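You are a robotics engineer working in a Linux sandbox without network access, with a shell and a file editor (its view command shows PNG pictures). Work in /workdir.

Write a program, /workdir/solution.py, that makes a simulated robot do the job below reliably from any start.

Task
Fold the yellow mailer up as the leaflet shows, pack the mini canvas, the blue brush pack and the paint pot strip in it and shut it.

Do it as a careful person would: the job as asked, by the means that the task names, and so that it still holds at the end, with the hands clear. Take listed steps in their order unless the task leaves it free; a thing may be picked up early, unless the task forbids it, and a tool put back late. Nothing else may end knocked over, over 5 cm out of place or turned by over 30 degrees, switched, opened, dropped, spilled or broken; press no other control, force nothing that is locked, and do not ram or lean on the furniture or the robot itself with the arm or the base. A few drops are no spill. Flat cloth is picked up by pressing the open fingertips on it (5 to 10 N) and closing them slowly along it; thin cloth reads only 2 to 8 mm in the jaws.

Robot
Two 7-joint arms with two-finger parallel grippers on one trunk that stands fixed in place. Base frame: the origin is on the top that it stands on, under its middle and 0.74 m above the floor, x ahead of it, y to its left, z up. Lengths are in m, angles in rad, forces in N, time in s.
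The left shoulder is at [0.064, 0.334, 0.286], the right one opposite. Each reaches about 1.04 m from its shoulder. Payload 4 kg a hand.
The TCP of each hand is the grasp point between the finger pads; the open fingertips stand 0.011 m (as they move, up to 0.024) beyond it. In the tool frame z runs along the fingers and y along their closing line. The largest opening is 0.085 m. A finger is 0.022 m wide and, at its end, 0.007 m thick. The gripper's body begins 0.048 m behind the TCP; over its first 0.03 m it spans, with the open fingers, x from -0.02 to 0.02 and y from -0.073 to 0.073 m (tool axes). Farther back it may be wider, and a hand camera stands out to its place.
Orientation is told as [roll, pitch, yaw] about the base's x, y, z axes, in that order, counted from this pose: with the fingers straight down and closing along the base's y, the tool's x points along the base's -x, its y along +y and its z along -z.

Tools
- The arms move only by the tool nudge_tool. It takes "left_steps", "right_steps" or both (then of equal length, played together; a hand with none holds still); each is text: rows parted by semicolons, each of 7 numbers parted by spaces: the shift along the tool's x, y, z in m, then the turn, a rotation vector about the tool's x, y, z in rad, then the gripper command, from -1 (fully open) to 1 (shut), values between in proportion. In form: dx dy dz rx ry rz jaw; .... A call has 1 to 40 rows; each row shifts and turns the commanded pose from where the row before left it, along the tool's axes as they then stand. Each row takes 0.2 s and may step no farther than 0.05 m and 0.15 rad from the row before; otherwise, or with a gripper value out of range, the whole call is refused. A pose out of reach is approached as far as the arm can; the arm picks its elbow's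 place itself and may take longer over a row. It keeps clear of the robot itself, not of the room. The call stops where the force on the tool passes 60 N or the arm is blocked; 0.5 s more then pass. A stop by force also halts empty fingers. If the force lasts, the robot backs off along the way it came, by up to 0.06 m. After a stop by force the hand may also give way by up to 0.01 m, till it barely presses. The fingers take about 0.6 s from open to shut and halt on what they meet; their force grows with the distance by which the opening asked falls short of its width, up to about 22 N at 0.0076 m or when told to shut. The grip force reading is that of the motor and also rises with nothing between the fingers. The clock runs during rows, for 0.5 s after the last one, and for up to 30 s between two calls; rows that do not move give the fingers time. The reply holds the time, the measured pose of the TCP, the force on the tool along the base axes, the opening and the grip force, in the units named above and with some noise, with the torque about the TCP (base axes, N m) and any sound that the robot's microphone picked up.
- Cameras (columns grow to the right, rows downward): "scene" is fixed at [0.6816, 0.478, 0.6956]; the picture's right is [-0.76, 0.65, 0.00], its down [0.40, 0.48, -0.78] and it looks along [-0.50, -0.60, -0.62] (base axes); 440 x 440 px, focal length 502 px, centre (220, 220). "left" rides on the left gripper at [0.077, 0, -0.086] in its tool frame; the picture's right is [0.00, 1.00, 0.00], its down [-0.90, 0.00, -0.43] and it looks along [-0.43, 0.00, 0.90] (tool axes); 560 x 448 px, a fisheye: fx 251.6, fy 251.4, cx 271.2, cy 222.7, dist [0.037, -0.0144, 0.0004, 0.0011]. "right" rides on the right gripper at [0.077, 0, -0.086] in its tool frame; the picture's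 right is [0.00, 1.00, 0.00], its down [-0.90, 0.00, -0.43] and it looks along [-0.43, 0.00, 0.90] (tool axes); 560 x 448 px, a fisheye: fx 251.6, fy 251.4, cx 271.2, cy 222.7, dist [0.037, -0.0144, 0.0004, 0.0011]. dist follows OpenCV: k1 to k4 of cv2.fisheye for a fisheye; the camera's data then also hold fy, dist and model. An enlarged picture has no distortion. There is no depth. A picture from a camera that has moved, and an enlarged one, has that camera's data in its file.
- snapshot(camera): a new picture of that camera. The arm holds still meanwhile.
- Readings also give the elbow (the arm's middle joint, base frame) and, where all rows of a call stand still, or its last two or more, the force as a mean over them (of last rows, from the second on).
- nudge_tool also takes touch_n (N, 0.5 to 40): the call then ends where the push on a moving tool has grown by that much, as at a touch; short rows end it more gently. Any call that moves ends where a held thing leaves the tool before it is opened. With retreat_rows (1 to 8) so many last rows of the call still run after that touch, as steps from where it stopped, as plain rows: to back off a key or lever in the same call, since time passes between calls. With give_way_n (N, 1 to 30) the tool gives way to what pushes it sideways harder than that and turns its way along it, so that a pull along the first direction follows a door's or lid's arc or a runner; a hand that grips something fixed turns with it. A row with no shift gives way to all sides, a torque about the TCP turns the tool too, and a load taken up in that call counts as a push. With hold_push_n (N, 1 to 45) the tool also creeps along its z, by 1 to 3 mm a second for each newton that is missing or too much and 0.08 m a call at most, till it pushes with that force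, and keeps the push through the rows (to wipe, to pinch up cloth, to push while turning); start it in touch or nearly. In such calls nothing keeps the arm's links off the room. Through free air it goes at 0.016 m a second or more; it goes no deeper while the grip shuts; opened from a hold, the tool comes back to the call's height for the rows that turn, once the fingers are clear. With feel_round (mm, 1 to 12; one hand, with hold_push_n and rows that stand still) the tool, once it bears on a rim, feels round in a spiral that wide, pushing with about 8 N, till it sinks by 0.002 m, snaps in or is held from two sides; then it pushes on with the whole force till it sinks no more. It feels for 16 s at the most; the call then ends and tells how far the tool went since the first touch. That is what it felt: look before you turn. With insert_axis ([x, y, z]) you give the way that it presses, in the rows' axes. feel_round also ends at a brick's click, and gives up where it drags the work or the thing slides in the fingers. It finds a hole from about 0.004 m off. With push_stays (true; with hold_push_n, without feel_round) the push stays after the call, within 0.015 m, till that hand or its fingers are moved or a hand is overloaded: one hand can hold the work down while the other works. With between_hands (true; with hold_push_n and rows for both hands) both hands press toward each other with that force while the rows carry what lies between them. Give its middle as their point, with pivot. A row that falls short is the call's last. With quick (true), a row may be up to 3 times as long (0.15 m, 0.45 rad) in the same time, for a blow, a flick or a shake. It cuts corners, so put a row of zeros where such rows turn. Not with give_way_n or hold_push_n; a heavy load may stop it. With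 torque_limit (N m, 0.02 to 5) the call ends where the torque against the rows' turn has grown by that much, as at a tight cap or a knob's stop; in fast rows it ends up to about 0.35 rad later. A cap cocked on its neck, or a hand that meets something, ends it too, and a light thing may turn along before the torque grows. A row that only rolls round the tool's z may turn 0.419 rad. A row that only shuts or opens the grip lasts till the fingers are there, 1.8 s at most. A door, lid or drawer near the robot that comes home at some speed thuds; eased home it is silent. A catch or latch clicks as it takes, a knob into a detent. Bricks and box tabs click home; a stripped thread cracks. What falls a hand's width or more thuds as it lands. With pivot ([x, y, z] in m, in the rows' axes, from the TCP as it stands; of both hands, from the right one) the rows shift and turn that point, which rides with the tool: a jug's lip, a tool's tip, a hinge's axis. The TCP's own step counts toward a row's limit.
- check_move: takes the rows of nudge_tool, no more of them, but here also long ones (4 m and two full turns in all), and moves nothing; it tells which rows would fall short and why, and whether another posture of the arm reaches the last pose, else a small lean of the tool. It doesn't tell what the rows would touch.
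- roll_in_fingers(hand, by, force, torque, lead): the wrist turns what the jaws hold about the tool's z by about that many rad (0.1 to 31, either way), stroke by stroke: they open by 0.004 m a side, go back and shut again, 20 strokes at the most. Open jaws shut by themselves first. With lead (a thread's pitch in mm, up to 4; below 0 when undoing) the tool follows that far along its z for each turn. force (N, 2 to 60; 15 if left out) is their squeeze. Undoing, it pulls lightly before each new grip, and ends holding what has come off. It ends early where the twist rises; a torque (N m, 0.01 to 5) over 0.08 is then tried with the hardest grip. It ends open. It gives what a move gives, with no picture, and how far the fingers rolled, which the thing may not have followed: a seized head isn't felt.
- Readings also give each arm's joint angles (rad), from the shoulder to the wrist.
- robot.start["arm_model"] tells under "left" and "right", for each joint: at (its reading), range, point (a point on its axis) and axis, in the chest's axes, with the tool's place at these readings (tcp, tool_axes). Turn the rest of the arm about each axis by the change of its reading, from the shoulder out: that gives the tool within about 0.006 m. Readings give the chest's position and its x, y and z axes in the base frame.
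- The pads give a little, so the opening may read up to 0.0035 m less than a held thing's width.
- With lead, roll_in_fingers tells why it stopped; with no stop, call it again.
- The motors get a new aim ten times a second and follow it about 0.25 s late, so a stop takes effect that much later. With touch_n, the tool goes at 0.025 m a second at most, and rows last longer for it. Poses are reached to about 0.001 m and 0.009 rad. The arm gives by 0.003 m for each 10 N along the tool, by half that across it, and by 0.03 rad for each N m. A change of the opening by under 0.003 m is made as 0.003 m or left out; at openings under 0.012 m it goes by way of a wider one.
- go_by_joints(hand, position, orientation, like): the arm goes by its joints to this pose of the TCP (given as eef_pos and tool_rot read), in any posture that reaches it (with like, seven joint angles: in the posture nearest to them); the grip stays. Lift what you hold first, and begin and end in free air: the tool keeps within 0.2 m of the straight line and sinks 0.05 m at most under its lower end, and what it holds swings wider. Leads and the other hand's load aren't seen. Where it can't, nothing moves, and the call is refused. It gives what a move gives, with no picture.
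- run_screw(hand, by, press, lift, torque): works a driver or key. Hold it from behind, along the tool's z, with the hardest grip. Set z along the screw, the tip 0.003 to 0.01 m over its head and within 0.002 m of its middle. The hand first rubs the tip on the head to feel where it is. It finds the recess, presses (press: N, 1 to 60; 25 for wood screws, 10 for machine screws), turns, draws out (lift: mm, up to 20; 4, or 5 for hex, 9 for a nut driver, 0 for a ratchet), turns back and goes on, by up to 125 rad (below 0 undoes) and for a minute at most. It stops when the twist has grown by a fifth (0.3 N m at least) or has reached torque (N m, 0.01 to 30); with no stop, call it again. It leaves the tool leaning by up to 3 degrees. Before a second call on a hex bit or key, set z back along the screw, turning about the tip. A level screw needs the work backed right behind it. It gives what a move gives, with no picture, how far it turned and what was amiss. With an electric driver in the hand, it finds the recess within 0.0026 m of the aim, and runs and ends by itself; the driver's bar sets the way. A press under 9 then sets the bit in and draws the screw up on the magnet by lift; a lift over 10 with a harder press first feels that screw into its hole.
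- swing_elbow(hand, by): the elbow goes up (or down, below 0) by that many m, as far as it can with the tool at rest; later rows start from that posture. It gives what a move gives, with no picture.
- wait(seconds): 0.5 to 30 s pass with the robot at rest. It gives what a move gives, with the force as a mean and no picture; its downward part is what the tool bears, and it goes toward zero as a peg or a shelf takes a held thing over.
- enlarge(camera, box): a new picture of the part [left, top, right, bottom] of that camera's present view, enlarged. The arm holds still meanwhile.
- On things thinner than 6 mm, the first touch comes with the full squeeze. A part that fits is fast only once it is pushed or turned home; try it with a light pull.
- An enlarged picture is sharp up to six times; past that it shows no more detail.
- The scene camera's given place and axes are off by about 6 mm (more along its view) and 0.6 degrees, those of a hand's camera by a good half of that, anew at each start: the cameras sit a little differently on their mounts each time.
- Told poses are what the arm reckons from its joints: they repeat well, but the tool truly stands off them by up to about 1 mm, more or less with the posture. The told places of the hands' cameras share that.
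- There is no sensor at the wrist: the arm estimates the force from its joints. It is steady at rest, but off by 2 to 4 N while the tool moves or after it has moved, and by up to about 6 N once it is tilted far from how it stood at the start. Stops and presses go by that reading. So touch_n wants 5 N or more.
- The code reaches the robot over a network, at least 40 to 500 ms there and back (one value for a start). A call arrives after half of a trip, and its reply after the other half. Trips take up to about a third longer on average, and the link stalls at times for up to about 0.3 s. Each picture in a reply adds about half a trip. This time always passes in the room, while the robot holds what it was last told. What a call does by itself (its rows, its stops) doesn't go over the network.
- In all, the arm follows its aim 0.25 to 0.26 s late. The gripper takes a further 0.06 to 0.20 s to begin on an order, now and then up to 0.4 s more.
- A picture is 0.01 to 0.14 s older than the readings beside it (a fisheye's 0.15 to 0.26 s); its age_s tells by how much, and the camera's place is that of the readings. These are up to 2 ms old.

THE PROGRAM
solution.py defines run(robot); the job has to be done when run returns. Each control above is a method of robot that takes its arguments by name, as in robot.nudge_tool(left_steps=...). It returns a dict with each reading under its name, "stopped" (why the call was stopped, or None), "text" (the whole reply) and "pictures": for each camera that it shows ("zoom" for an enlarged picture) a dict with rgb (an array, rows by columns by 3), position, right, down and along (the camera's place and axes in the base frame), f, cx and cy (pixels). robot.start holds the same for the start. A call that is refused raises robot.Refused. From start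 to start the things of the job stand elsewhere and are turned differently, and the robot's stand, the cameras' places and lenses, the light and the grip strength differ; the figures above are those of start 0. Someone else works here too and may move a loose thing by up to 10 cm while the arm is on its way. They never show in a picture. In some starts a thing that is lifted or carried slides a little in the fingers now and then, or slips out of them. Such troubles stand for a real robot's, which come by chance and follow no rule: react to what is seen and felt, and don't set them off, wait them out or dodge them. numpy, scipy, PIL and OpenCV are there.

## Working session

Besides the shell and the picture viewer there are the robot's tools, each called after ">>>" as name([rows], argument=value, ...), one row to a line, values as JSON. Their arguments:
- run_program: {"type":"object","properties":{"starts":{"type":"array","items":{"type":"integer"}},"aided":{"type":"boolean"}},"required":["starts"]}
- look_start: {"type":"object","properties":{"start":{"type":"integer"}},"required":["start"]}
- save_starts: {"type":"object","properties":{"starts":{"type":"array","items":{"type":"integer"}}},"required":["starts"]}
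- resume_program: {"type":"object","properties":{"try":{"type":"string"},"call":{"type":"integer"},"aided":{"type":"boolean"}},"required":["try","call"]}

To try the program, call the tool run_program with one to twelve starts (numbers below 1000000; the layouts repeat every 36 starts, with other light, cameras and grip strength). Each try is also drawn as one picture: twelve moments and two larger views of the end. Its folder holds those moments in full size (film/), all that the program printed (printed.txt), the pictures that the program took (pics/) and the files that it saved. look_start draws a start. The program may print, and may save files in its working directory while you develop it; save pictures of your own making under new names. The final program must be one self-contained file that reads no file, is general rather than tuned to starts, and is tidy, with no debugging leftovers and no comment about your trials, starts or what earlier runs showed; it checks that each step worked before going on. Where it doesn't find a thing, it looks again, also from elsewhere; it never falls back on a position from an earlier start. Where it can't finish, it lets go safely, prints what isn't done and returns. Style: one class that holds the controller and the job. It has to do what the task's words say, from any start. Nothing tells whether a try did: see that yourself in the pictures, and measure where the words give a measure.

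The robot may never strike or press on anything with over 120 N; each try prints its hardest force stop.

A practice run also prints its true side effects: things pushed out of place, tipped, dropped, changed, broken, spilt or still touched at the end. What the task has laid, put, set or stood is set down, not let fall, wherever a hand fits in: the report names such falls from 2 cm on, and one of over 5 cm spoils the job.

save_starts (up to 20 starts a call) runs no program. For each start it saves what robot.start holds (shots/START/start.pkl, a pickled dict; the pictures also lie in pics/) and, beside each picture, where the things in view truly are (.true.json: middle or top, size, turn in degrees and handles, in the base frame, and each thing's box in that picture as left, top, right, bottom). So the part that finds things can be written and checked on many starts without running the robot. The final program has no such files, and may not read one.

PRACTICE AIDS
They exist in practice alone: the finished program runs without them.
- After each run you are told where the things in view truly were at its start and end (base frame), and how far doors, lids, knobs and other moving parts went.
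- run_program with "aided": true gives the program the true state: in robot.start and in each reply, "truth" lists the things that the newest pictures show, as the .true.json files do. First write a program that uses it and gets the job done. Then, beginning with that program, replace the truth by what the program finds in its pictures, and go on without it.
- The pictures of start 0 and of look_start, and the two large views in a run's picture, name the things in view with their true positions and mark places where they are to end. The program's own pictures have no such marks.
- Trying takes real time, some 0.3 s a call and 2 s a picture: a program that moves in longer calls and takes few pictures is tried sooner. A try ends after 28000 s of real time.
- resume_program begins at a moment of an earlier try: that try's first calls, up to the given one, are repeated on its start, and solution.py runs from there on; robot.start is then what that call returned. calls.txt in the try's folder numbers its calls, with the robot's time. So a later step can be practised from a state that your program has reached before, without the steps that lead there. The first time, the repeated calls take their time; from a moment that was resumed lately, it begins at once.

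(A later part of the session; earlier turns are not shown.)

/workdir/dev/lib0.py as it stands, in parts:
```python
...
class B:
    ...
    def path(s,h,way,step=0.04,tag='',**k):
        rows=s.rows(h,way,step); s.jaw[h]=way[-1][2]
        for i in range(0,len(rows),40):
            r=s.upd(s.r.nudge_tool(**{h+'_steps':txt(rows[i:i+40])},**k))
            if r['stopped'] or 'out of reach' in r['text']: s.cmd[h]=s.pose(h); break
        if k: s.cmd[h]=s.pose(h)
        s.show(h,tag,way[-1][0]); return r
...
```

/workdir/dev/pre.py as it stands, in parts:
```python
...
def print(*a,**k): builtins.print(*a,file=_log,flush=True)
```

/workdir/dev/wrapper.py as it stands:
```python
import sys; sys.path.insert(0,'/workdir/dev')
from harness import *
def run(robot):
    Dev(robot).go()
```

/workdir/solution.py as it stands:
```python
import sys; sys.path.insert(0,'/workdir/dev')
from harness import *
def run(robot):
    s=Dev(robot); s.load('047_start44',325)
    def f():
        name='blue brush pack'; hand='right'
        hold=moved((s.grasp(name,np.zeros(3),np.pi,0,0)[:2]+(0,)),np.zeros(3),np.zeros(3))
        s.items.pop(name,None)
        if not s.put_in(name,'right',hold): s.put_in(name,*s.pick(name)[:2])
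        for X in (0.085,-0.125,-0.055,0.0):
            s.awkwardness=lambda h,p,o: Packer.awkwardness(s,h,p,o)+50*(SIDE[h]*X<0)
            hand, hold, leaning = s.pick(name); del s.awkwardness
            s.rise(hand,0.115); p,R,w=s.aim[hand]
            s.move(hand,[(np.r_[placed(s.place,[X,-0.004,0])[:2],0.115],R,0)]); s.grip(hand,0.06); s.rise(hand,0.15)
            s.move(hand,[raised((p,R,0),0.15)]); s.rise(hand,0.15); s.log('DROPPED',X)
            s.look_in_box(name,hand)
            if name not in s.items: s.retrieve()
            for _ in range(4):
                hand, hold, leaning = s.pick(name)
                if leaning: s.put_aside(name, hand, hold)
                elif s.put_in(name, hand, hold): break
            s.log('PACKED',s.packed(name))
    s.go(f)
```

```bash
cd /workdir; sed -n 420,830p dev/job.py
```

```text
    def withdraw(self, hand):
        """Takes the hand up and aside, to where its camera still sees the mailer."""
        self.hover(hand, 0.38, self.place[1] + SIDE[hand] * 0.3)

    def both(self, leave):
        """Parks or withdraws both hands, first the one that is farther over on the other's side."""
        for hand in sorted(SIDE, key=lambda hand: SIDE[hand] * self.aim[hand][0][1]):
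            leave(hand)

    def press(self, hand, force):
        """Presses straight down and keeps pressing till the hand is moved again."""
        self.call('nudge_tool', **{hand + '_steps': self.rows([self.aim[hand]] * 9)},
                  hold_push_n=force, push_stays=True, insert_axis=list(-self.aim[hand][1][2]))
        p, axes, width = self.aim[hand]
        self.aim[hand] = np.r_[p[:2], self.pose(hand)[0][2] - force * GIVE], axes, width

    def at(self, tips, along, camera, width=0.0):
        """The pose with the middle of the fingertips at this point; all in the mailer's frame."""
        axes = turn(EZ * self.place[2]) @ tool_axes(along, np.asarray(camera, float))
        return placed(self.place, tips) - tip_reach(width) * axes[:, 2], axes, width

    def approach(self, hand, pose, over=0.20):
        """Goes above a pose on the mailer, looks again and comes down to it."""
        before = self.place
        self.travel(hand, raised(pose, over), over)
        self.raise_elbow(hand)
        self.locate()
        self.travel(hand, moved(pose, before, self.place), over)

    # ---- seeing the mailer ----

    def snapshot(self, camera):
        if camera != 'scene':
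            return classify(dict(self.call('snapshot', camera=camera)['pictures'][camera], camera=camera))
        whole = self.robot.start['pictures']['scene']
        pixels = project(whole, spots(self.place, self.angles, [1.8]), self.mounts[camera])
        corners = np.clip([pixels.min(0) - 10, pixels.max(0) + 10], 0, whole['rgb'].shape[1::-1])
        reply = self.call('enlarge', camera=camera, box=[int(value) for value in corners.flat])
        return classify(dict(reply['pictures']['zoom'], camera=camera))

    def shown(self, pictures, layer, points):
        return np.array([sample(picture[layer], project(picture, points, self.mounts[picture['camera']]))
                         for picture in pictures])

    def search(self, pictures, half, yaws):
        """Puts the model where it covers the most card and the least table."""
        for step in (0.03, 0.01):
            own, centres = spots(np.zeros(3), self.angles, [0.8]), grid(self.place, half, step).reshape(-1, 2)
            scores = []
            for yaw in self.place[2] + yaws:
                points = placed([0, 0, yaw], own) + lifted(centres, 0)[:, None]
                scores.append((self.shown(pictures, 'card', points) - self.shown(pictures, 'table', points)).sum((0, 2)))
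            k, centre = np.unravel_index(np.argmax(scores), np.shape(scores))
            self.place = np.r_[centres[centre], wrap(self.place[2] + yaws[k])]
            half, yaws = 0.035, np.arange(-9, 10, 3) * DEG

    def fit(self, pictures, cameras=()):
        """Moves the model, and these cameras, till its silhouette lies on the edges in the pictures."""
        scale = np.r_[0.03, 0.03, 0.15, list(self.slack.values()), np.tile([0.004] * 3 + [0.007] * 3, len(cameras))]

        def model(change):
            shift, folds, mounts = np.split(change * scale, [3, 3 + len(self.slack)])
            return (self.place + shift,
                    {**self.angles, **{name: self.angles[name] + by for name, by in zip(self.slack, folds)}},
                    {**self.mounts, **{name: self.mounts[name] + by for name, by in zip(cameras, mounts.reshape(-1, 6))}})

        def polygons(change):
            place, angles, mounts = model(change)
            return [outlines(picture, place, angles, mounts[picture['camera']]) for picture in pictures]

        def residuals(change):
            miss = np.concatenate([np.sum((np.vstack(shape)[found] - edge) * normals, 1)
                                   for shape, (found, normals, edge) in zip(polygons(change), edges)])
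            return np.r_[miss / np.sqrt(1 + (4 * miss / reach) ** 2) / 2, change]

        change = np.zeros(len(scale))
        for reach in (40, 32, 16, 8, 4) if cameras else (16, 8, 4):
            edges = [card_edges(picture, shape, reach) for picture, shape in zip(pictures, polygons(change))]
            change = least_squares(residuals, change, max_nfev=6, x_scale='jac').x
        self.place, self.angles, self.mounts = model(change)
        return sum(len(found) for found, _, _ in edges)

    def mismatch(self, pictures, angles):
        """How many pixels show card outside the model's silhouette or table inside it."""
        total = 0
        for picture in pictures:
            inside = filled(picture['tone'].shape, outlines(picture, self.place, angles, self.mounts[picture['camera']]))
            total += np.where(inside, picture['table'], picture['card']).sum()
        return total

    def locate(self, loose=True):
        pictures = [self.snapshot(camera) for camera in self.mounts]
        points = spots(self.place, self.angles, [0.8])[None]
        if loose and self.shown(pictures, 'table', points).sum() > 0.15 * self.shown(pictures, 'card', points).sum():
            self.search(pictures, 0.13, np.arange(-48, 49, 12) * DEG)
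        if self.fit(pictures) < 25 and loose:
            raise RuntimeError('the mailer is not in sight')
        return pictures

    def expect(self, angles, slack=5):
        self.angles = {**self.angles, **angles}
        self.slack.update(dict.fromkeys(angles, slack))

    def measure(self, name, expected):
        """The angle at which this panel is seen; the expected one where the pictures allow it."""
        self.expect({name: expected})
        pictures = self.locate(loose=False)
        trials = np.r_[self.angles[name], np.arange(0, 121, 10)]
        costs = np.array([self.mismatch(pictures, {**self.angles, name: angle}) for angle in trials])
        if costs[0] > costs.min() + np.clip(0.08 * np.ptp(costs), 100, 300):
            self.expect({name: trials[costs.argmin()]})
            self.fit(pictures)
        return self.angles[name]

    # ---- seeing the table and the items ----

    def find(self, name, picture, centre, half, base=0.0):
        """How surely and where an item is seen within `half` of the centre, lying at this height; 1 is sure enough."""
        def seek(cells, yaws):
            points = lifted(cells, base + ITEMS[name][2])
            view = self.shown([picture], 'colour', points)[0]
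            if faint:
                card, table = (self.shown([picture], layer, points)[0] > 0 for layer in ('card', 'table'))
                view[card] = np.median(view[table], 0) if table.any() else 0
            return match(name, view, cells, yaws, base)

        faint = name == 'blue brush pack' and not base  # blue on blue, which card in the view would outshine
        likeness, place = seek(grid(centre, np.add(half, 0.085), CELL), np.arange(0, 360, 10) * DEG)
        if likeness < 0.4:
            return 0, place
        likeness, place = seek(grid(place, ITEMS[name][0] / 2 + 0.022, 0.0015), place[2] + np.arange(-9, 10, 1.5) * DEG)
        return likeness / (0.58 if faint else 0.7), place

    def views(self, stations):
        pictures = []
        for side, hand in HAND.items():
            for x, y, yaw in stations:
                self.hover(hand, x, side * y, yaw=side * yaw)
                pictures.append(self.snapshot(hand))
            self.park(hand)
        return pictures

    def find_item(self, name, pictures):
        """Looks for an item on the table or the flat card: round its last place if it has one, else everywhere."""
        def region(picture):
            return (self.items[name], 0.12) if name in self.items else ((0.25, picture['position'][1]), 0.35)

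        sure, place = max((self.find(name, picture, *region(picture), base)
                           for picture in pictures for base in (0, 2 * HALF)), key=first)
        if sure > 1:
            self.items[name] = place

    def pixels(self, points):
        return ((points[:, :2] - self.cells[0, 0]) / CELL)[:, ::-1]

    def footprint(self, polygons, margin=0.0):
        mask = filled(self.free.shape, [self.pixels(polygon) for polygon in polygons])
        return cv2.distanceTransform(1 - mask, cv2.DIST_L2, 5) * CELL <= margin

    @staticmethod
    def corners(name, place):
        return placed(place, lifted(RECTANGLE * ITEMS[name][:2] / 2, 0))

    def map_table(self, pictures):
        """Notes where the table is bare, where tall things stand on it and where it ends."""
        points = lifted(self.cells, 0)
        table, card, pale = (self.shown(pictures, layer, points).max(0) > 0.5 for layer in ('table', 'card', 'pale'))
        covered = self.footprint(rims(self.place, self.angles) + [self.corners(*item) for item in self.items.items()], 0.025)
        self.free = cv2.morphologyEx(np.uint8(table | covered), cv2.MORPH_CLOSE, np.ones((3, 3))) > 0
        middle, floor = abs(self.cells[0, :, 1]) < 0.4, ~(table | card | pale | covered)
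        ahead = (self.cells[:, 0, 0] > 0.3) & (table[:, middle].sum(1) <= floor[:, middle].sum(1) + 3)
        self.edge = self.cells[np.argmax(ahead) if ahead.any() else -1, 0, 0] - CELL / 2
        self.free &= self.cells[..., 0] < self.edge
        self.tall = cv2.morphologyEx(np.uint8((card | pale) & ~self.free & ~table & ~covered), cv2.MORPH_OPEN, np.ones((9, 9))) > 0

    def survey(self):
        for hand in SIDE:
            self.rise(hand, HIGH)
        self.both(self.park)
        pictures = self.views([(0.35, 0.52, 0), (0.36, 0.17, 0), (0.30, -0.04, -90), (0.27, -0.04, -160)])
        self.search(pictures[1::2], (0.2, 0.45), np.arange(0, 360, 12) * DEG)
        if self.fit(pictures + [self.snapshot('scene')], list(self.mounts)) < 300:
            raise RuntimeError('the flat mailer was not found')
        self.account(pictures[:2] + pictures[4:6])
        self.map_table(pictures)

    # ---- folding ----

    def hold_floor(self, hand, x, y, camera, width=OPEN, force=20):
        self.approach(hand, self.at([x, y, 0.008], -EZ, camera, width))
        self.press(hand, force)

    def pinch(self, hand, pose):
        """Shuts the jaws at this pose; tells whether there is card between them."""
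        self.move(hand, [pose] * 4)
        return self.pose(hand)[2] > 0.0015

    def crease(self, hand, name, action, least, expected=90):
        """Works a crease till it is seen to have taken."""
        for _ in range(3):
            try:
                action()
                guess = expected
            except RuntimeError as trouble:
                print('Trying the fold again: %s.' % trouble)
                guess = self.angles[name]
                self.grip(hand, max(self.aim[hand][2], 0.02))
            self.rise(hand, 0.20)
            if self.measure(name, guess) >= least:
                return
        raise RuntimeError('the fold %s does not stay' % (name,))

    def flap_pose(self, hinge, out, length, angle, lean, sway=0, overlap=None, preload=None):
        """The shut fingers against a flap that has risen by this angle from the table."""
        if overlap is None:
            overlap = np.interp(angle, [25, 70], [0.003, 0.012])
        if preload is None:
            preload = np.interp(angle, [10, 60], [0.004, 0])
        flap, along, face = tilted(out, EZ, angle), tilted(-EZ, -out, lean), tilted(-out, EZ, lean)
        edge = hinge + flap * length + HALF * tilted(-EZ, out, angle)
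        tips = edge + overlap * (along if angle + lean < 90 else -flap) + (preload - FINGER) * face
        return self.at(tips + EZ * 0.007 * abs(np.sin(sway * DEG)), tilted(along, EY, sway), -face)

    def lift_edge(self, hand, hinge, out, length, start, sway=0):
        """Feels for the edge of a flap, pushes a fingertip against it and raises it by friction."""
        self.approach(hand, self.flap_pose(hinge, out, length, start, 0, sway, -0.008, -0.008))
        self.move(hand, [self.flap_pose(hinge, out, length, start, 0, sway, preload=-0.008),
                         self.flap_pose(hinge, out, length, start, 0, sway)], step=0.004)
        nominal = self.flap_pose(hinge, out, length, start, 0, sway, preload=0)
        hinge = hinge + out * np.clip((self.pose(hand)[0] - nominal[0]) @ turn(EZ * self.place[2]) @ out, -0.004, 0.002)
        self.move(hand, [self.flap_pose(hinge, out, length, a, 0, sway) for a in (start, 10, 20, 30, 40) if a >= start], step=0.007)

    def overbend(self, hand, arc, seconds):
        self.move(hand, arc)
        self.call('wait', seconds=seconds)
        self.move(hand, arc[-2::-1][:7])

    def fold_front_wall(self):
        hinge, length, start = np.array([-0.022, -0.064, HALF]), 0.0745, self.angles['front']
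        self.lift_edge('right', hinge, -EY, length, start)
        self.overbend('right', [self.flap_pose(hinge, -EY, length, a, np.interp(a, [50, 90, 140], [0, 12, 35]))
                                for a in (*range(50, 141, 10), 153) if a > start], 8)
        self.expect({('front ear', side): -12 for side in HAND})

    def fold_front_ear(self, side):
        """Takes the ear between the jaws from above and turns it about its crease."""
        hand, start = HAND[side], self.angles['front ear', side]

        def on_ear(angle, width):
            lean = 90 - self.angles['front']
            up, ear = tilted(EZ, -EY, lean), tilted(side * EX, tilted(EY, EZ, lean), angle)
            return self.at([side * 0.0998, -0.064, HALF] + 0.046 * up + 0.044 * ear, -up, -ear, width)

        self.approach(hand, on_ear(start, 0.05))
        if not self.pinch(hand, on_ear(start, 0)):
            raise RuntimeError('the ear is not in the jaws')
        self.move(hand, [on_ear(start, 0.0045)] * 3)
        self.overbend(hand, [on_ear(a, 0.0045) for a in (*range(10, 151, 10), 158) if a > start], 5)
        self.move(hand, [on_ear(90, 0.025)] * 2)

    def fold_back_ear(self, side, hand, sway):
        hinge, length, start = np.array([side * 0.0998, 0.095, HALF]), 0.0591, self.angles['back ear', side]
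        self.lift_edge(hand, hinge, side * EX, length, start, sway)
        self.overbend(hand, [self.flap_pose(hinge, side * EX, length, a, np.interp(a, [50, 110], [0, 30]), sway)
                             for a in range(50, 161, 10) if a > start], 1)
        self.move(hand, [self.flap_pose(hinge, side * EX, length, 75, 10, sway)])

    def bend_side(self, side):
        """Lifts the side's free edge, gets under it and carries the whole side round the outer wall's crease."""
        hand, out = HAND[side], side * EX

        def under(angle, radius=0.118):
            lean = np.interp(angle, [22, 25, 70], [25, 30, 45])
            corner = 0.1034 * out + radius * tilted(out, EZ, angle)
            return self.at(corner + FINGER * tilted(out, -EZ, lean), tilted(-EZ, -out, lean), out)

        self.lift_edge(hand, np.array([side * 0.182, 0, HALF]), out, 0.076, 0)
        arc = [under(angle) for angle in np.linspace(25, 101, 12)]
        self.move(hand, [under(22, 0.126)] + arc, step=0.014)
        self.call('wait', seconds=2)
        self.move(hand, arc[-2::-1] + [under(25, 0.135)])
        self.expect({('top', side): 3, ('inner', side): 12}, 8)

    def raise_back_wall(self):
        """Pulls the wall up by the corner of its ear, which turns in the pinch, and keeps hold of it."""
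        def on_ear(angle, width=0.0):
            along = tilted(-EZ, EY, angle / 6)
            corner = [0.0998, 0.064, HALF] + turn(EX * angle * DEG) @ [0, 0.052, 0.052]
            return self.at(corner + 0.006 * along, along, -EY, width)

        def pull(start, end, lag, drag):
            """The mailer is dragged along a little and the wall lags behind; tells whether the wall stands."""
            self.move('left', [on_ear(angle) for angle in np.arange(end, start, -2)[::-1]])
            self.place = self.place + turn(EZ * self.place[2]) @ [0, -drag, -6 * drag]
            self.expect({'back': end - lag}, 4)
            self.locate(loose=False)
            p, _, width = self.pose('left')
            return width > 0.0015 and p[2] < on_ear(84)[0][2] and self.angles['back'] > 80

        self.expect({'lid': 0, 'tuck': 0, ('wing', 1): 0, ('wing', -1): 0}, 2)
        for _ in range(3):
            start = self.angles['back']
            self.approach('left', on_ear(start, 0.04))
            if self.pinch('left', on_ear(start)) and (pull(start, 72, 13, 0.0065) or pull(72, 93, 6, 0) or pull(85, 95, 7, 0)):
                return
            self.grip('left', 0.04)
            self.rise('left', 0.20)
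            self.measure('back', start)
        raise RuntimeError('the back wall did not come up')

    def roll_side(self, side):
        """One fingertip takes the inner wall over the ears and down, while the other comes to back the outer wall."""
        hand, out = HAND[side], side * EX

        def jaws(x, z, lean, width):
            tips = x * out + z * EZ + width / 2 * tilted(out, -EZ, lean)
            return self.at(tips / 1000, tilted(-EZ, -out, lean), -EY, width / 1000)

        self.approach(hand, jaws(240, 88, 45, 83), 0.24)
        self.move(hand, [jaws(*knot) for knot in ROLL], step=0.012)
        for width in (0, 0.016):
            self.grip(hand, width)

    def lock_side(self, side):
        """Rolls a side up; the jaws bring its tabs over their slots, the palm presses them in and stays there."""
        hand, before = HAND[side], self.clicks
        for _ in range(2):
            self.roll_side(side)
            self.move(hand, [self.at([side * 0.1, 0, 0.01], -EZ, -EY, 0.016)], step=0.008)
            self.press(hand, 18)
            for light in (7, 10, 5, 12, 7):
                shut, parted = (*self.aim[hand][:2], 0), (*self.aim[hand][:2], 0.016)
                if self.clicks < before + 2:
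                    self.move(hand, [shut] * 9, hold_push_n=light)
                    self.move(hand, [shut] * 6 + [parted] * 6, hold_push_n=28)
                if self.clicks >= before + 2:
                    self.expect({('outer', side): 90, ('top', side): 92, ('inner', side): 88,
                                 ('front ear', side): 90, ('back ear', side): 90}, 0.5)
                    return self.press(hand, 28)
            self.grip(hand, 0.07)
        raise RuntimeError('the tabs of a side wall did not click home')

    def slide(self, hand, tips, camera, goal, via=()):
        """Slides the mailer to the goal by a pinch on a panel that stands upright."""
        for _ in range(4):
            if np.linalg.norm((self.place - goal) * [1, 1, 0.15]) < 0.012:
                return
            self.approach(hand, self.at(tips, -EZ, camera, 0.04))
            if self.pinch(hand, self.at(tips, -EZ, camera)):
                start, pose = self.place, self.aim[hand]
                places = np.vstack([*via, np.linspace(via[-1] if len(via) else start, goal, 6)[1:]])
                self.move(hand, [moved(pose, start, place) for place in places], step=0.02)
                self.place, via = np.array(goal), ()
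            self.move(hand, [(*self.aim[hand][:2], 0.04)] * 2)
            self.rise(hand, 0.20)
            self.locate()
        raise RuntimeError('the mailer could not be slid to its place')

    def bring(self, goal):
        """Slides the mailer to the goal by its front wall."""
        self.both(self.withdraw)
        self.slide('right', [0, -0.0645, 0.04], -EX, goal)

    def fold_tray(self):
        walls, back, last = self.sites
        self.withdraw('right')
        self.hold_floor('left', 0.0, 0.042, turn(EZ * np.clip(np.pi / 2 - self.place[2], -0.25, 0.25)) @ EY)
        self.crease('right', 'front', self.fold_front_wall, 78, 86)
        self.bring(walls)
        for side in (-1, 1):
            hand = HAND[side]
            self.withdraw(hand)
            self.hold_floor(HAND[-side], -side * 0.035, 0.038, -EY)
            self.crease(hand, ('front ear', side), lambda: self.fold_front_ear(side), 75)
            if self.angles['back ear', side] < 75:
                self.crease(hand, ('back ear', side), lambda: self.fold_back_ear(side, hand, 18), 75)
            self.crease(hand, ('outer', side), lambda: self.bend_side(side), 25, 45)
        self.withdraw('left')
        if back[1] > walls[1] + 0.01:
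            self.bring(back)
        self.hold_floor('right', -0.025, -0.008, -EY, 0.055, 28)
        self.raise_back_wall()
        self.rise('right', 0.24)
        self.shift('left', turn(EZ * self.place[2]) @ [0, 0.015, -0.002], step=0.004)
        self.place = np.r_[placed(self.place, [0, 0.01, 0])[:2], self.place[2]]
        self.lock_side(-1)
        self.grip('left', 0.03)
        self.rise('left', 0.24)
        if last[1] < back[1] - 0.01:
            self.slide('right', [-0.1, -0.005, 0.045], -EY, last)
            self.approach('right', self.at([-0.1, 0, 0.01], -EZ, -EY, 0.016))
            self.press('right', 28)
        self.lock_side(1)
        self.expect({'front': 89.2, 'back': 89.2}, 0.5)

    # ---- shutting ----

    @staticmethod
    def on_tuck(lid, tuck, x, depth):
        """A point of the tuck flap and the flap's direction, at these angles of the two creases."""
        flap = tilted(EZ, -EY, lid + tuck)
        return LID_CREASE + x * EX + 0.1247 * tilted(EZ, -EY, lid) + depth * flap, flap

    def tuck_pinch(self, side, lid, tuck, width=0.0):
        tips, flap = self.on_tuck(lid, tuck, side * 0.025, 0.035)
        return self.at(tips, -flap, side * EX, width)

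    def hold_tuck(self, side):
        self.approach(HAND[side], self.tuck_pinch(side, -1, 0, 0.06), HIGH)
        if not self.pinch(HAND[side], self.tuck_pinch(side, -1, 0)):
```

```bash
cd /workdir; sed -n 830,1245p dev/job.py
```

```text
        if not self.pinch(HAND[side], self.tuck_pinch(side, -1, 0)):
            raise RuntimeError('the lid is not in the jaws')

    def fold_wing(self, side):
        """One finger sweeps the wing round, then the jaws squeeze it against the lid."""
        hand, out = HAND[side], side * EX

        def jaws(x, y, width):
            along = tilted(-out, -EZ, np.interp(x, [0.055, 0.095, 0.135], [25, 35, 50]))
            return self.at(x * out + (0.0665 + y + width / 2) * EY + 0.145 * EZ, along, EZ, width)

        self.approach(hand, jaws(0.135, 0.022, 0.02), 0.215)
        angles = np.arange(0, 136, 15)
        behind = np.interp(angles, [0, 90, 135], [0.008, 0.003, -0.008]) - 0.043 * np.sin(angles * DEG)
        widths = np.interp(angles, [0, 60], [0.02, 0.07])
        self.move(hand, [jaws(*values) for values in zip(0.094 + 0.043 * np.cos(angles * DEG), behind, widths)], step=0.012)
        self.move(hand, [jaws(0.055, 0.0015 - w + gap, w)
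                         for w, gap in ((0.06, 0.023), (0.045, 0.014), (0.028, 0.005), (0.018, 0), (0.011, 0))])
        self.call('wait', seconds=3)
        self.move(hand, [jaws(0.055, -0.025, 0.04), jaws(0.055, -0.05, 0.07), jaws(0.055, -0.074, OPEN), jaws(0.135, -0.074, OPEN)],
                  step=0.02)

    def hold_rim(self):
        """Sets both fingertips on the outer edge of a side wall, clear of the lid's way."""
        self.approach('left', self.at([0.1085, -0.01, 0.083], tilted(-EZ, -EX, 30), EX, 0.06))
        self.press('left', 16)

    def crease_tuck(self):
        path = [self.tuck_pinch(-1, *angles) for angles in np.linspace((-1, 0), (-58, 112), 11)]
        self.move('right', path[1:])
        self.call('wait', seconds=2)
        self.move('right', path[9:4:-1])
        self.grip('right', 0.04)
        self.shift('right', -0.06 * self.aim['right'][1][:, 2])
        self.expect({'lid': -29, 'tuck': 57}, 8)

    def on_corner(self, lid, tuck, gap=0.0):
        """The jaws astride the lid's front edge: one fingertip on the tuck flap, the other on the lid."""
        width, lean = 0.055, 15
        depth = min(0.045, (width * np.cos((lid - lean) * DEG) - 0.002) / np.sin(tuck * DEG))
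        point, flap = self.on_tuck(lid, tuck, -0.01, depth)
        tips = point + (HALF + gap) * np.cross(flap, EX) + width / 2 * tilted(EY, EZ, lean)
        return self.at(tips, tilted(-EZ, EY, lean), -EX, width)

    def on_lid(self, lid, reach, lean):
        """The open jaws with the rear fingertip on the lid, this far from its crease."""
        point = LID_CREASE - 0.01 * EX + reach * tilted(EZ, -EY, lid) + HALF * tilted(EY, EZ, lid)
        return self.at(point - OPEN / 2 * tilted(EY, EZ, lean), tilted(-EZ, EY, lean), -EX, OPEN)

    def tuck_in(self):
        self.approach('right', self.on_corner(-29, 57, gap=0.02), 0.30)
        knots = np.array([(-29, 57), (0, 65), (28, 78), (38, 95), (44, 109), (54, 112), (64, 111)])
        self.move('right', [self.on_corner(*angles) for a, b in zip(knots, knots[1:])
                            for angles in np.linspace(a, b, 6)[1:]], step=0.008)
        self.move('right', [self.on_lid(*values) for values in np.linspace((67, 0.07, 10), (70, 0.08, 0), 5)])
        self.move('right', [self.on_lid(lid, 0.09, 0) for lid in range(73, 90, 4)], step=0.008)
        self.press('right', 6)
        self.call('wait', seconds=10)
        self.expect({'tuck': 90}, 2)

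    def shut(self):
        for side in (-1, 1):
            self.withdraw(HAND[side])
            self.hold_tuck(-side)
            self.crease(HAND[side], ('wing', side), lambda: self.fold_wing(side), 85, 97)
            if side < 0:
                self.grip('left', 0.06)
        self.hold_rim()
        self.crease_tuck()
        self.crease('right', 'lid', self.tuck_in, 86)
        self.both(self.withdraw)
        self.call('wait', seconds=3)
        if self.measure('lid', 90) < 86:
            raise RuntimeError('the lid has come open again')

    # ---- handling the items ----

    def obstacles(self, name):
        """Points of all that a hand must keep off, but for this item."""
        columns = np.vstack([self.cells[::2, ::2][self.tall[::2, ::2]], grid((max(self.edge, 0.6) + 0.04, 0), (0, 0.9), 0.02)[0],
                             *(pillar + 0.046 * tilted(EX, EY, a)[:2] for pillar in PILLARS for a in range(0, 360, 20))])
        card = spots(self.place, self.angles, [0.3, 0.65, 1])
        others = [placed(place, lifted(grid((0, 0), np.array(ITEMS[other][:2]) / 2, 0.0065), 0.01).reshape(-1, 3))
                  for other, place in self.items.items() if other != name]
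        return cKDTree(np.vstack([*(lifted(columns, z) for z in np.arange(0, 0.28, 0.03)), card[card[:, 2] > 0.01], *others]))

    @staticmethod
    def intrusion(pose, obstacles, load=0.0):
        """How far the hand, and a load of this length, would reach into the obstacles."""
        p, axes, width = pose
        tips = [(x, y * (width / 2 + 0.004), 0.008, 0.008) for x in (-0.006, 0.006) for y in (-1, 1)]
        balls = np.vstack([HULL, *tips, *[(x * load / 2, 0, 0.008, 0.02) for x in (-1, 1) if load]])
        gaps, _ = obstacles.query(p + (balls[:, :3] * [1, 1, -1] + EZ * tip_reach(width)) @ axes.T)
        return np.maximum(0, balls[:, 3] + 0.008 - gaps).sum()

    def awkwardness(self, hand, pose, obstacles):
        """Grows as the pose comes near the arm's limits or near other things."""
        stretch = np.linalg.norm(pose[0] - WRIST * pose[1][:, 2] - SHOULDER[hand])
        other = HAND[-SIDE[hand]]
        crowding = 0.2 - min(np.linalg.norm((pose[0] - point)[:2]) for point in (SHOULDER[other], self.aim[other][0]))
        _, bearing, _, yaw, *_ = self.polar(hand, pose)
        return (100 * max(0, 0.275 - stretch, stretch - 0.63, crowding) + 200 * self.intrusion(pose, obstacles)
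                + 0.1 * abs(yaw) + 5 * max(0, abs(yaw) - 2.4) + max(0, abs(bearing) - 1.4))

    def carry_way(self, name, hand, pose, obstacles):
        """A low way round the obstacles to above the pose, over the table if it can; else a way over them."""
        ends = raised(self.aim[hand], LOW), raised(pose, LOW)
        allowed = max(self.intrusion(end, obstacles, ITEMS[name][0]) for end in ends) + 0.001
        ways = [[ends[0]] + self.swing(hand, *ends, bulge) for bulge in (0, -0.06, 0.06, -0.12, 0.12, 0.2)]
        for way in sorted(ways, key=lambda way: max(self.edge - 0.04, *(step[0][0] for step in way))):
            if all(self.intrusion(step, obstacles, ITEMS[name][0]) < allowed for step in way):
                return way
        top = [raised(end, HIGH + 0.03) for end in ends]
        return [top[0], *self.swing(hand, *top), ends[1]]

    def choose(self, plans):
        """The first of these (hand, way, ...) that its arm can follow."""
        for hand, way, *rest in itertools.islice(plans, 30):
            if self.reaches(hand, way):
                return (hand, way, *rest)
        raise RuntimeError('no hand reaches there')

    def level(self, place):
        """The height at which an item lies there: in the box on those packed before it, else on the table."""
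        x, y, _ = np.r_[place[:2] - self.place[:2], 0] @ turn(EZ * self.place[2])
        return self.stack if abs(x) < 0.1 and abs(y) < 0.065 else 0.0

    @staticmethod
    def grasp(name, place, way, lean, skew, base=0.0):
        """A grip across the item, the camera toward one of its ends; on the strip it takes two pots."""
        width = ITEMS[name][1]
        axes = turn(EZ * (place[2] + way + skew * DEG)) @ tool_axes(tilted(-EZ, EX, lean), EX)
        tips = placed(place, [0.0145 * (name == 'paint pot strip'), 0, base + 0.003 + FINGER * abs(np.sin(lean * DEG))])
        return tips - tip_reach(width) * axes[:, 2], axes, min(width + (0.016 if base else 0.03) + abs(skew) * 0.0005, OPEN)

    def plan_grasp(self, name):
        obstacles, candidates, base = self.obstacles(name), [], self.level(self.items[name])
        leans, skews = ((0,), (0,)) if base else ((0, -15, 15, 25, 35, 45), (0, -20, 20))
        for hand, way, lean, skew in itertools.product(SIDE, (0, np.pi), leans, skews):
            pose = self.grasp(name, self.items[name], way, lean, skew, base)
            cost = self.awkwardness(hand, pose, obstacles) + (lean != 0) + abs(lean) / 30 + abs(skew) / 15
            candidates.append((cost, hand, pose, (way, lean, skew)))
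        return self.choose((hand, self.descent(hand, pose, HIGH), style)
                           for _, hand, pose, style in sorted(candidates, key=first))

    def look_in_box(self, name, hand):
        sure, place = self.find(name, self.snapshot(hand), self.place, 0.05, self.stack)
        if sure > 0.97 and self.level(place):
            self.items[name] = place

    def search_item(self, name):
        """Looks for an item that is not where it was: in the box, then over the table from several places."""
        self.items.pop(name, None)
        if self.stack:
            self.both(self.park)
            self.hover('right', *placed(self.place, [0, -0.04, 0])[:2])
            self.locate()
            self.look_in_box(name, 'right')
        for stations in ([(0.2, 0.62, 0), (0.36, 0.17, 0)], [(0.35, 0.68, 60), (0.45, 0.35, -40), (0.25, 0.1, -60)]):
            if name not in self.items:
                self.both(self.park)
                self.find_item(name, self.views(stations))
        if name not in self.items:
            raise RuntimeError('the %s was not found' % name)

    def account(self, pictures):
        """Notes where the items are seen and looks for those whose place is not known."""
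        for name in ITEMS:
            self.find_item(name, pictures)
            if name not in self.items:
                self.search_item(name)

    def pick(self, name):
        """Takes an item up; returns the hand, its hold on the item at the origin, and whether it leans."""
        for _ in range(6):
            if name not in self.items:
                self.search_item(name)
            self.both(self.park)
            hand, way, style = self.plan_grasp(name)
            before = self.items.pop(name)
            base = self.level(before)
            self.travel(hand, raised(way[-1], 0.15 if base else 0.12), HIGH)
            picture = self.snapshot(hand)
            sure, place, base = max(((*self.find(name, picture, before, 0.12, height), height)
                                     for height in ([base] if base else [0, 2 * HALF])), key=first)
            if sure < 0.93:
                continue
            self.items[name] = place
            if np.linalg.norm([*(place - before)[:2], 0.1 * wrap(place[2] - before[2])]) > 0.025:
                continue
            pose = self.grasp(name, place, *style, base)
            self.move(hand, [raised(pose, 0.12), raised(pose, pose[0][2] + 0.022)])
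            if not self.move(hand, [pose], step=0.005, touch_n=10):
                self.grip(hand, 0)
                self.shift(hand, EZ * 0.02, step=0.01)
                if self.holds(hand, name):
                    del self.items[name]
                    hold = moved((pose[0] - EZ * base, pose[1], 0), place + [0, 0, style[2] * DEG], np.zeros(3))
                    return hand, hold, style[1] != 0
                self.grip(hand, pose[2])
        raise RuntimeError('the %s could not be picked up' % name)

    def holds(self, hand, name):
        return abs(self.pose(hand)[2] - ITEMS[name][1]) < 0.006

    def set_down(self, hand, name, pose, gap):
        self.move(hand, [raised(pose, pose[0][2] + 0.03), raised(pose, pose[0][2] + 0.012)], step=0.03)
        self.shift(hand, -EZ * 0.018, step=0.004, touch_n=6)
        held = self.holds(hand, name)
        self.grip(hand, ITEMS[name][1] + gap)
        self.rise(hand, 0.15)
        return held

    def plan_spot(self, name, hand, hold):
        """A bare spot outside the working zone from which the item can be taken by an upright hand."""
        obstacles, candidates = self.obstacles(name), []
        others = self.footprint([self.corners(*item) for item in self.items.items()], 0.03)
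        room = cv2.distanceTransform(np.uint8(self.free & ~self.zone & ~others), cv2.DIST_L2, 5) * CELL
        spine = [[x * (ITEMS[name][0] - ITEMS[name][1]) / 2, 0, 0] for x in (-1, 0, 1)]
        for centre in self.cells[::4, ::4][room[::4, ::4] > ITEMS[name][1] / 2 + 0.015]:
            for yaw in np.arange(0, 360, 45) * DEG:
                place = np.r_[centre, yaw]
                spare = sample(room, self.pixels(placed(place, spine))[None]).min() - ITEMS[name][1] / 2
                if spare > 0.015 and centre[0] > 0.12:
                    distance = np.linalg.norm(centre - self.aim[hand][0][:2])
                    candidates.append((2 * distance + 3 * (distance < 0.06) + 30 * max(0, 0.04 - spare), place))
        rated, plans = [], []
        for cost, place in sorted(candidates, key=first)[:1500]:
            later = min(self.awkwardness(taker, self.grasp(name, place, way, 0, 0), obstacles)
                        for taker in SIDE for way in (0, np.pi))
            rated.append((cost + later + self.awkwardness(hand, moved(hold, np.zeros(3), place), obstacles), place))
        for cost, place in sorted(rated, key=first)[:60]:
            pose = moved(hold, np.zeros(3), place)
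            way = self.carry_way(name, hand, pose, obstacles)
            plans.append((cost + 6 * way[0][0][2], hand, way + [pose, raised(pose, HIGH)], place))
        return self.choose(plan[1:] for plan in sorted(plans, key=first))

    def put_aside(self, name, hand, hold):
        _, way, place = self.plan_spot(name, hand, hold)
        self.move(hand, way[:-2])
        if self.holds(hand, name) and self.set_down(hand, name, way[-2], 0.025):
            self.items[name] = place

    def put_in(self, name, hand, hold):
        """Carries the item round the lid to the middle of the box; tells whether it was set down there and lies well."""
        def in_box():
            yaw = self.place[2] + np.arctan2(camera[1], camera[0]) - np.arctan2(hold[1][1, 0], hold[1][0, 0])
            return moved((hold[0] + EZ * self.stack, *hold[1:]), np.zeros(3), np.r_[placed(self.place, [0, -0.002, 0])[:2], yaw])

        self.locate()
        frame, inside = turn(EZ * self.place[2]), self.level(self.aim[hand][0])
        end = np.sign(self.aim[hand][1][:, 0] @ frame[:, 0]) if inside else -SIDE[hand]
        camera = -EY if name == 'mini canvas' else end * EX
        if not inside:
            x, y, _ = (self.aim[hand][0] - in_box()[0]) @ frame
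            via = [np.copysign(0.27, x), -0.01, 0] if y > -0.1 else [np.clip(x, -0.2, 0.2), -0.17, 0]
            via = (np.r_[placed(self.place, via)[:2], LOW], *in_box()[1:])
            self.move(hand, self.carry_way(name, hand, via, self.obstacles(name)))
            self.locate()
            if not self.holds(hand, name):
                return False
            self.move(hand, [raised(via, 0.115), raised(in_box(), 0.115)])
        gentle = self.holds(hand, name) and self.set_down(hand, name, in_box(), 0.008)
        self.rise(hand, 0.15)
        self.look_in_box(name, hand)
        if name not in self.items:
            self.retrieve()
        return gentle and self.packed(name)

    def retrieve(self):
        """Feels over each side wall for an item that has come to lean on it, and lays that on the table."""
        for side, hand in HAND.items():
            self.both(self.withdraw)
            self.approach(hand, (*self.at([side * 0.1, -0.008, 0.081], -EZ, -side * EX)[:2], 0.07), 0.22)
            self.grip(hand, 0)
            if self.pose(hand)[2] > 0.01:
                self.move(hand, [self.at([side * x, -0.008, 0.17], -EZ, -side * EX) for x in (0.1, 0.25)], step=0.03)
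                self.shift(hand, -EZ * 0.165, step=0.005, touch_n=8)
            self.grip(hand, 0.07)

    def packed(self, name):
        """Whether the item was seen to lie square in the middle of the box, where the lid's flaps pass it."""
        if name not in self.items:
            return False
        x, y, yaw = (self.items[name] - self.place) @ turn(EZ * self.place[2])
        skew = wrap(2 * yaw + np.pi * (name == 'mini canvas')) / 2
        return abs(x) < 0.007 and abs(y + 0.002) < 0.008 and abs(skew) < 10 * DEG

    def pack(self):
        self.bring(self.dock)
        self.zone = self.footprint(rims(self.place, self.angles), 0.12)
        self.stack = 2 * HALF
        for name, size in ITEMS.items():
            for _ in range(8):
                hand, hold, leaning = self.pick(name)
                if leaning:
                    self.put_aside(name, hand, hold)
                elif self.put_in(name, hand, hold):
                    break
            else:
                raise RuntimeError('the %s could not be packed' % name)
            del self.items[name]
            self.stack += size[2]

    # ---- bringing the flat mailer to the working place ----

    def drag(self, goal):
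        """Presses on the flat card and drags it, stroke by stroke; it follows by a good half of each."""
        for _ in range(10):
            way = goal[:2] - self.place[:2]
            if np.linalg.norm(way) < 0.012:
                return
            stroke = np.r_[way * min(1.7, 0.12 / np.linalg.norm(way)), 0]
            points = placed(self.place, [[0, y, 0.008] for y in np.arange(-0.08, 0.2, 0.02)]) - 0.2 * stroke
            tips = points[np.argmin(abs(points[:, 0] + stroke[0] / 2 - 0.25))]
            hand = 'left' if tips[1] + stroke[1] / 2 < 0 else 'right'
            self.park(HAND[-SIDE[hand]])
            self.approach(hand, (tips + EZ * tip_reach(0), tool_axes(-EZ, EX), 0.0))
            self.press(hand, 10)
            self.shift(hand, stroke, step=0.015, hold_push_n=10)
            self.place = self.place + 0.55 * stroke
            self.rise(hand, 0.20)
            self.locate()
        raise RuntimeError('the flat mailer could not be dragged to its place')

    def plan_sites(self):
        """Where the walls and ears are folded, the back wall is raised and the last side is rolled; where it is packed.

        The three sites are one place unless a tall thing on the left leaves the leaning hand too little room. Then the first
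        stays in that arm's reach and the second keeps the rising lid off the right shoulder.
        """
        x, y = self.cells[self.tall].T
        aside = min(-0.14, y[(abs(x - 0.4) < 0.1) & (x < self.edge - 0.03) & (y > 0)].min(initial=1) - 0.435)
        ahead = min(0.38, self.edge - 0.02)
        self.sites = np.array([[ahead, max(aside, -0.275), np.pi / 2], [ahead, max(aside, -0.195), np.pi / 2],
                               [ahead - 0.03, max(aside, -0.36), np.pi / 2]])
        self.dock = np.array([min(0.30, self.edge - 0.07), -0.24, np.pi / 2])

    def plan_route(self):
        """The places that the flat mailer goes through, the last being where it is folded, its lid toward the robot."""
        site = self.sites[0]
        if abs(wrap(self.place[2] - site[2])) < 40 * DEG:
            return [self.place, np.r_[site[:2], self.place[2]], site]
        route = [self.place]
        for yaw in np.linspace(wrap(self.place[2]), site[2], 13):
            ahead = min(0.33 + 0.17 * max(0, -np.cos(yaw)) * (yaw < 0), self.edge - 0.09)
            route.append(np.r_[placed([ahead, site[1] + 0.08, yaw], [0, -0.097, 0])[:2], yaw])
        return route + [site]

    def clear(self, whole):
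        """Moves the items off the flat mailer's route, or off its first leg; returns the route."""
        def swept(route):
            return [rim for a, b in zip(route, route[1:]) for place in np.linspace(a, b, 8) for rim in rims(place, self.angles)]

        for _ in range(10):
            self.both(self.withdraw)
            self.account(self.locate()[:2])
            route = self.plan_route()
            hands = [placed(site, lifted(RECTANGLE * [0.31, 0.04], 0)) for site in self.sites[:2]]
            self.zone = self.footprint(swept(route + list(self.sites)) + hands, 0.02)
            needed = self.zone if whole else self.footprint(swept(route[:2]), 0.02)
            names = [name for name in ITEMS if (self.footprint([self.corners(name, self.items[name])]) & needed).any()]
            if not names:
                return route
            self.put_aside(names[0], *self.pick(names[0])[:2])
        raise RuntimeError('the working place could not be cleared')

    def turn_round(self, route):
        """Folds a back ear up and turns the flat mailer by it."""
        lid = 1 if np.sin(self.place[2]) < 0 else -1
        side = 1 if lid > 0 or np.cos(self.place[2]) > 0 else -1
        hand, other = HAND[-lid * side], HAND[lid * side]
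        self.withdraw(hand)
        self.hold_floor(other, -side * 0.035, 0.038, lid * EY)
        self.crease(hand, ('back ear', side), lambda: self.fold_back_ear(side, hand, -18 * lid), 75)
        self.park(other)
        self.slide(hand, [side * 0.0998, 0.10, 0.03], lid * EY, route[-1], route[2:-1])

    # ---- the job ----

    def fold(self):
        self.survey()
        self.plan_sites()
        for whole in (False, True):
            route = self.clear(whole)
            self.drag(route[1])
        if len(route) > 3:
            self.turn_round(route)
        self.fold_tray()

    def let_go(self):
        """Sets down what a hand still carries, opens both hands and takes them up."""
        for hand in SIDE:
            with contextlib.suppress(RuntimeError, self.robot.Refused):
                self.resync(hand)
                if self.aim[hand][2] == 0 and self.pose(hand)[2] > 0.02:
                    self.shift(hand, -EZ * self.aim[hand][0][2], step=0.01, touch_n=6)
                self.grip(hand, min(self.pose(hand)[2] + 0.02, OPEN))
                self.rise(hand, HIGH)

    def work(self):
        steps = {'folding the mailer': self.fold, 'packing the three things': self.pack, 'shutting it': self.shut}
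        for k, step in enumerate(steps.values()):
            try:
                step()
            except (RuntimeError, self.robot.Refused) as trouble:
                self.let_go()
                print('Not done: %s (%s).' % (', '.join(list(steps)[k:]), trouble))
                return


def run(robot):
    Packer(robot).work()
```

```bash
cd /workdir; cat dev/harness.py; cat dev/s.sh; cat dev/f.sh; cat dev/tr.py; ls runs | tail -5; df -h /workdir | tail -1
```

```text
import sys, pickle, os, re, time, traceback
sys.path.insert(0,'/workdir/dev')
if os.environ.get('JOB'): sys.path.insert(0,'/workdir/dev/'+os.environ['JOB'])
import numpy as np
from job import *
import job
np.set_printoptions(precision=4,suppress=True,linewidth=200)
NAME={'front':'front wall','back':'back wall','lid':'lid','tuck':'tuck flap'}
for sd,w in ((1,'right'),(-1,'left')):
    NAME.update({('front ear',sd):w+' front ear',('back ear',sd):w+' back ear',('outer',sd):w+' outer wall',('top',sd):w+' wall top',('inner',sd):w+' inner wall',('wing',sd):w+' lid wing'})
KEEP=('aim','clicks','mounts','place','angles','slack','items','free','tall','zone','edge','stack','sites','dock')
def short(n): return ''.join(w[0] for w in NAME[n].split())
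import cv2, glob
def pack_reply(r):
    r=dict(r)
    if 'pictures' in r: r['pictures']={k:dict(p,rgb=cv2.imencode('.png',np.asarray(p['rgb'],np.uint8))[1]) for k,p in r['pictures'].items()}
    return r
def unpack_reply(r):
    r=dict(r)
    if 'pictures' in r: r['pictures']={k:dict(p,rgb=cv2.imdecode(p['rgb'],1)) for k,p in r['pictures'].items()}
    return r
def stream(run):
    f=open(sorted(glob.glob('/workdir/runs/%s*'%run))[0]+'/replies.pkl','rb'); out=[]
    while True:
        try: out.append(pickle.load(f))
        except EOFError: return out
class Ended(BaseException): pass
class Tape:
    """Records replies; replays the first n of an earlier run."""
    def __init__(s,robot,run=None,n=0):
        s.robot=robot; s.rec=stream(run) if run else None; s.n=n; s.i=0
        s.Refused=robot.Refused if robot else KeyError
        s.start=unpack_reply(s.rec[0][1]) if run else robot.start
        s.f=open('replies.pkl','wb') if robot else None
        s.put('start',pack_reply(s.start))
    def put(s,*x):
        if s.f: pickle.dump(x,s.f); s.f.flush()
    def __getattr__(s,name):
        def f(**k):
            if s.i<s.n:
                if s.i+1>=len(s.rec): raise Ended()
                s.i+=1; nm,r=s.rec[s.i][:2]
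                if nm!=name: raise Ended('replay differs at %d: %s, was %s'%(s.i,name,nm))
                s.put(*s.rec[s.i]); return unpack_reply(r)
            if not s.robot: raise Ended()
            r=getattr(s.robot,name)(**k); s.i+=1; s.put(name,pack_reply(r),k); return r
        return f
class Dev(Packer):
    cheat=False
    def __init__(s,robot,run=None,n=0):
        robot=Tape(robot,run,n)
        s.T={}; s.seen={}; s.f=open('log.txt','w'); s.n=0; s.t0=time.time(); s.rec=[]; s.states={}
        job.print=lambda *a: s.log('PRINT',*a)
        super().__init__(robot); s.take(robot.start)
    def log(s,*a): print(*a,file=s.f,flush=True)
    def take(s,r):
        if 'truth' in r:
            s.seen={t['name'].replace('yellow mailer ',''):t for t in r['truth']}; s.T.update(s.seen)
    def where(s,k=2):
        fr=sys._getframe(2); names=[]
        while fr and fr.f_code.co_name!='run':
            if fr.f_code.co_name not in ('move','shift','call','<lambda>','<listcomp>','<genexpr>','locate','snapshot','travel','work','go','crease'): names.append(fr.f_code.co_name)
            fr=fr.f_back
        return '<'.join(names[:k])
    def call(s,name,**k):
        q0={h:s.state[h+'_joint angles'] for h in SIDE}
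        r=super().call(name,**k); s.take(r); s.n+=1
        o='%d %.0f %s'%(s.n,s.state['t'],s.where()); A=turn(EZ*s.place[2])
        for h in ('left','right'):
            if h+'_steps' in k and name=='nudge_tool':
                p,R,w=s.pose(h); a=sys._getframe(1).f_locals.get('part',[s.aim[h]])[-1]
                tip=A.T@(p+R[:,2]*tip_reach(w)-[*s.place[:2],0])
                o+=' %s tip%s e%s F%s w%.1f'%(h[0].upper(),np.round(tip*1000).astype(int),np.round(A.T@(p-a[0])*1000).astype(int),np.round(A.T@r[h+'_contact_force']).astype(int),w*1000)
        if name!='nudge_tool': o+=' '+name
        if name in ('swing_elbow','go_by_joints'): o+=' %s %s -> %s'%(k['hand'],np.round(q0[k['hand']],1),np.round(r[k['hand']+'_joint angles'],1))
        if r.get('stopped'): o+=' STOP '+r['stopped'][:110]
        ex=[l[:200] for l in r['text'].split('\n') if not l.startswith(('t:','left_','right_','left joints','right joints','chest','stop')) and l.strip()]
        if ex and name not in('snapshot','enlarge'): o+=' '+str(ex)
        An={''.join(w[0] for w in n.split()):round(t['now']) for n,t in s.seen.items() if 'now' in t}
        old=getattr(s,'A',{}); ch={n:v for n,v in An.items() if abs(v-old.get(n,0))>=2}; s.A={**old,**ch}
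        if ch: o+=' '+' '.join('%s=%d'%kv for kv in ch.items())
        m=s.seen.get('yellow mailer'); mm=m and (round(m['centre'][0]*1000),round(m['centre'][1]*1000),round(m['yaw']),m['tilt'])
        if mm and mm!=getattr(s,'mm',None): o+=' box%s'%(mm,); s.mm=mm
        for n in ITEMS:
            t=s.seen.get(n); v=t and np.array([*(np.array(t['centre'])*1000),t['yaw'],t['tilt']]).round().astype(int)
            if t and (not hasattr(s,n) or abs(v-getattr(s,n)).max()>2): o+=' %s%s'%(n.split()[1],v); setattr(s,n,v)
        s.log(re.sub(' +',' ',o).replace('[ ','['))
        return r
    def truth(s):
        m=s.T.get('yellow mailer')
        if not m: return None,{}
        pl=np.r_[m['centre'][:2],m['yaw']*DEG]
        f=s.seen.get('front wall') or s.seen.get('back wall')
        return pl,{n:s.T[t]['now'] for n,t in NAME.items() if t in s.T}
    def fit(s,pictures,cameras=()):
        before=dict(place=s.place,angles=dict(s.angles),slack=dict(s.slack),mounts=dict(s.mounts))
        k=super().fit(pictures,cameras); pl,an=s.truth()
        if pl is not None:
            e=(s.place-pl); e=np.r_[e[:2]@turn(EZ*pl[2])[:2,:2]*1000,wrap(e[2])/DEG]
            s.log('FIT',s.where(3),k,np.round(e,1),' '.join('%s %d/%d'%(short(n),round(s.angles[n]),round(an[n])) for n in an if abs(an[n]-s.angles[n])>3))
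            if s.cheat: s.place=pl; s.angles={**s.angles,**{n:v for n,v in an.items() if n in s.slack}}
        else: s.log('FIT',s.where(3),k,np.round(s.place*[1000,1000,1/DEG],1),' '.join('%s %d'%(short(n),round(s.angles[n])) for n in s.slack if s.slack[n]>1))
        return k
    def measure(s,name,expected):
        s.costs=[]; a=super().measure(name,expected); s.log('MEASURE',name,round(a),'true',s.T.get(NAME[name],{}).get('now'),[int(c-min(s.costs)) for c in s.costs]); return a
    def mismatch(s,*a):
        c=super().mismatch(*a); s.costs.append(c); return c
    def find(s,name,picture,centre,half,base=0.0):
        l,p=super().find(name,picture,centre,half,base); t=s.T.get(name)
        if l>0.8: s.log('FIND',name,'%.2f'%l,np.round(p*[1000,1000,1/DEG]),t and np.round(np.r_[(p[:2]-t['centre'][:2])*1000,(p[2]/DEG-t['yaw']+90)%180-90]))
        return l,p
    def choose(s,c):
        r=super().choose(c); s.log('CHOSE',r[0],np.round(r[1][-1][0],3),r[2:],'n',len(r[1]),'top %.2f'%max(p[0][2] for p in r[1])); return r
    def let_go(s):
        s.log('FAILED',traceback.format_exc()[-700:]); super().let_go()
    def go(s,f=None):
        try: (f or s.work)(); s.log('DONE')
        except (Exception,Ended) as e: s.log('FAILED',traceback.format_exc()[-900:])
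        s.log('real',round(time.time()-s.t0))
    def load(s,run,n):
        d=pickle.load(open('/workdir/dev/states/%s_%d.pkl'%(run,n),'rb'))
        for a in KEEP: setattr(s,a,d.get(a,getattr(s,a)))
        s.robot.start=dict(s.robot.start,pictures=d['pictures']); s.n=n; s.T=d['T']
        s.take(s.state)
        if s.dock is None and s.edge: s.plan_sites()
    def angs(s,*names):
        s.log('   ANG',' '.join('%s=%.1f'%(short(n),s.T[NAME[n]]['now']) for n in names if NAME[n] in s.T))
#!/bin/bash
# s.sh run-prefix : summary (only notable lines)
for d in /workdir/runs/$1*; do echo "== $d"; python3 - $d/log.txt ${2:-40} <<'P'
import sys,re
out=[];last=''
for l in open(sys.argv[1]):
    l=l.rstrip()
    m=re.match(r'(\d+) (\d+) ',l)
    if m: last=m.group(1)
    if l.startswith('FIT'):
        v=re.search(r'\[(.*?)\]',l); e=[abs(float(x)) for x in v.group(1).split()]
        big=[x for x in re.findall(r'(\w+) (-?\d+)/(-?\d+)',l) if abs(int(x[1])-int(x[2]))>9]
        if (max(e[:2])>2.8 or e[2]>1.2 or big) and max(e)<80: out.append(last+' '+l)
    elif l.startswith('MEAS'):
        m=re.search(r' (-?\d+) true (\S+)',l)
        if m.group(2)!='None' and (abs(float(m.group(1))-float(m.group(2)))>6 or float(m.group(1))<25): out.append(last+' '+l)
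    elif l.startswith('FIND'):
        m=re.search(r'(\d\.\d\d) \[.*?\] \[(.*?)\]',l)
        if m and float(m.group(1))>0.97 and max(abs(float(x)) for x in m.group(2).split())>9: out.append(last+' '+l)
    elif re.match(r'CHOSE|PRINT|DONE|real|\w*Error|harness\.|robot\.|\w*Refused',l): out.append(last+' '+re.sub(r'3\.14\d+|array|np.float64','',l))
    elif 'STOP' in l and 'set_down' not in l and not ('rise' in l and 'left the tool' in l) or 'out of reach' in l or 'thud' in l: out.append(l)
print('\n'.join(x[:170] for x in out[-int(sys.argv[2]):]))
P
done
f(){ grep -v -e "snapshot$" -e "enlarge$" /workdir/runs/$1/log.txt | awk -v a=$2 -v b=$3 '/^[0-9]/{n=$1} n>=a && n<=b' | cut -c1-${4:-170}; }
import sys; sys.path.insert(0,'/workdir/dev')
from harness import *
run,a,b=sys.argv[1],int(sys.argv[2]),int(sys.argv[3]); keys=sys.argv[4].split(',')
S=stream(run)
for i in range(a,b+1):
    nm,r=S[i][:2]
    if nm!='nudge_tool': continue
    An={''.join(w[0] for w in t['name'].replace('yellow mailer ','').split()):t['now'] for t in r.get('truth',[]) if 'now' in t}
    print(i,' '.join('%s=%.1f'%(k,An[k]) for k in keys if k in An),'gL %.1f gR %.1f wR %.1f'%(r['left_grip_force'],r['right_grip_force'],r['right_gripper_width']*1000))
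052_start44
053_start44
054_start44
055_start44
056_start44
/dev/vda        252G  4.2G   77G   6% /
```

```bash
cd /workdir; cp dev/wrapper.py solution.py; cp dev/job.py dev/job_057.py; python -c "import sys; sys.path.insert(0,'dev'); import job; print('ok')"
```

```text
ok
```

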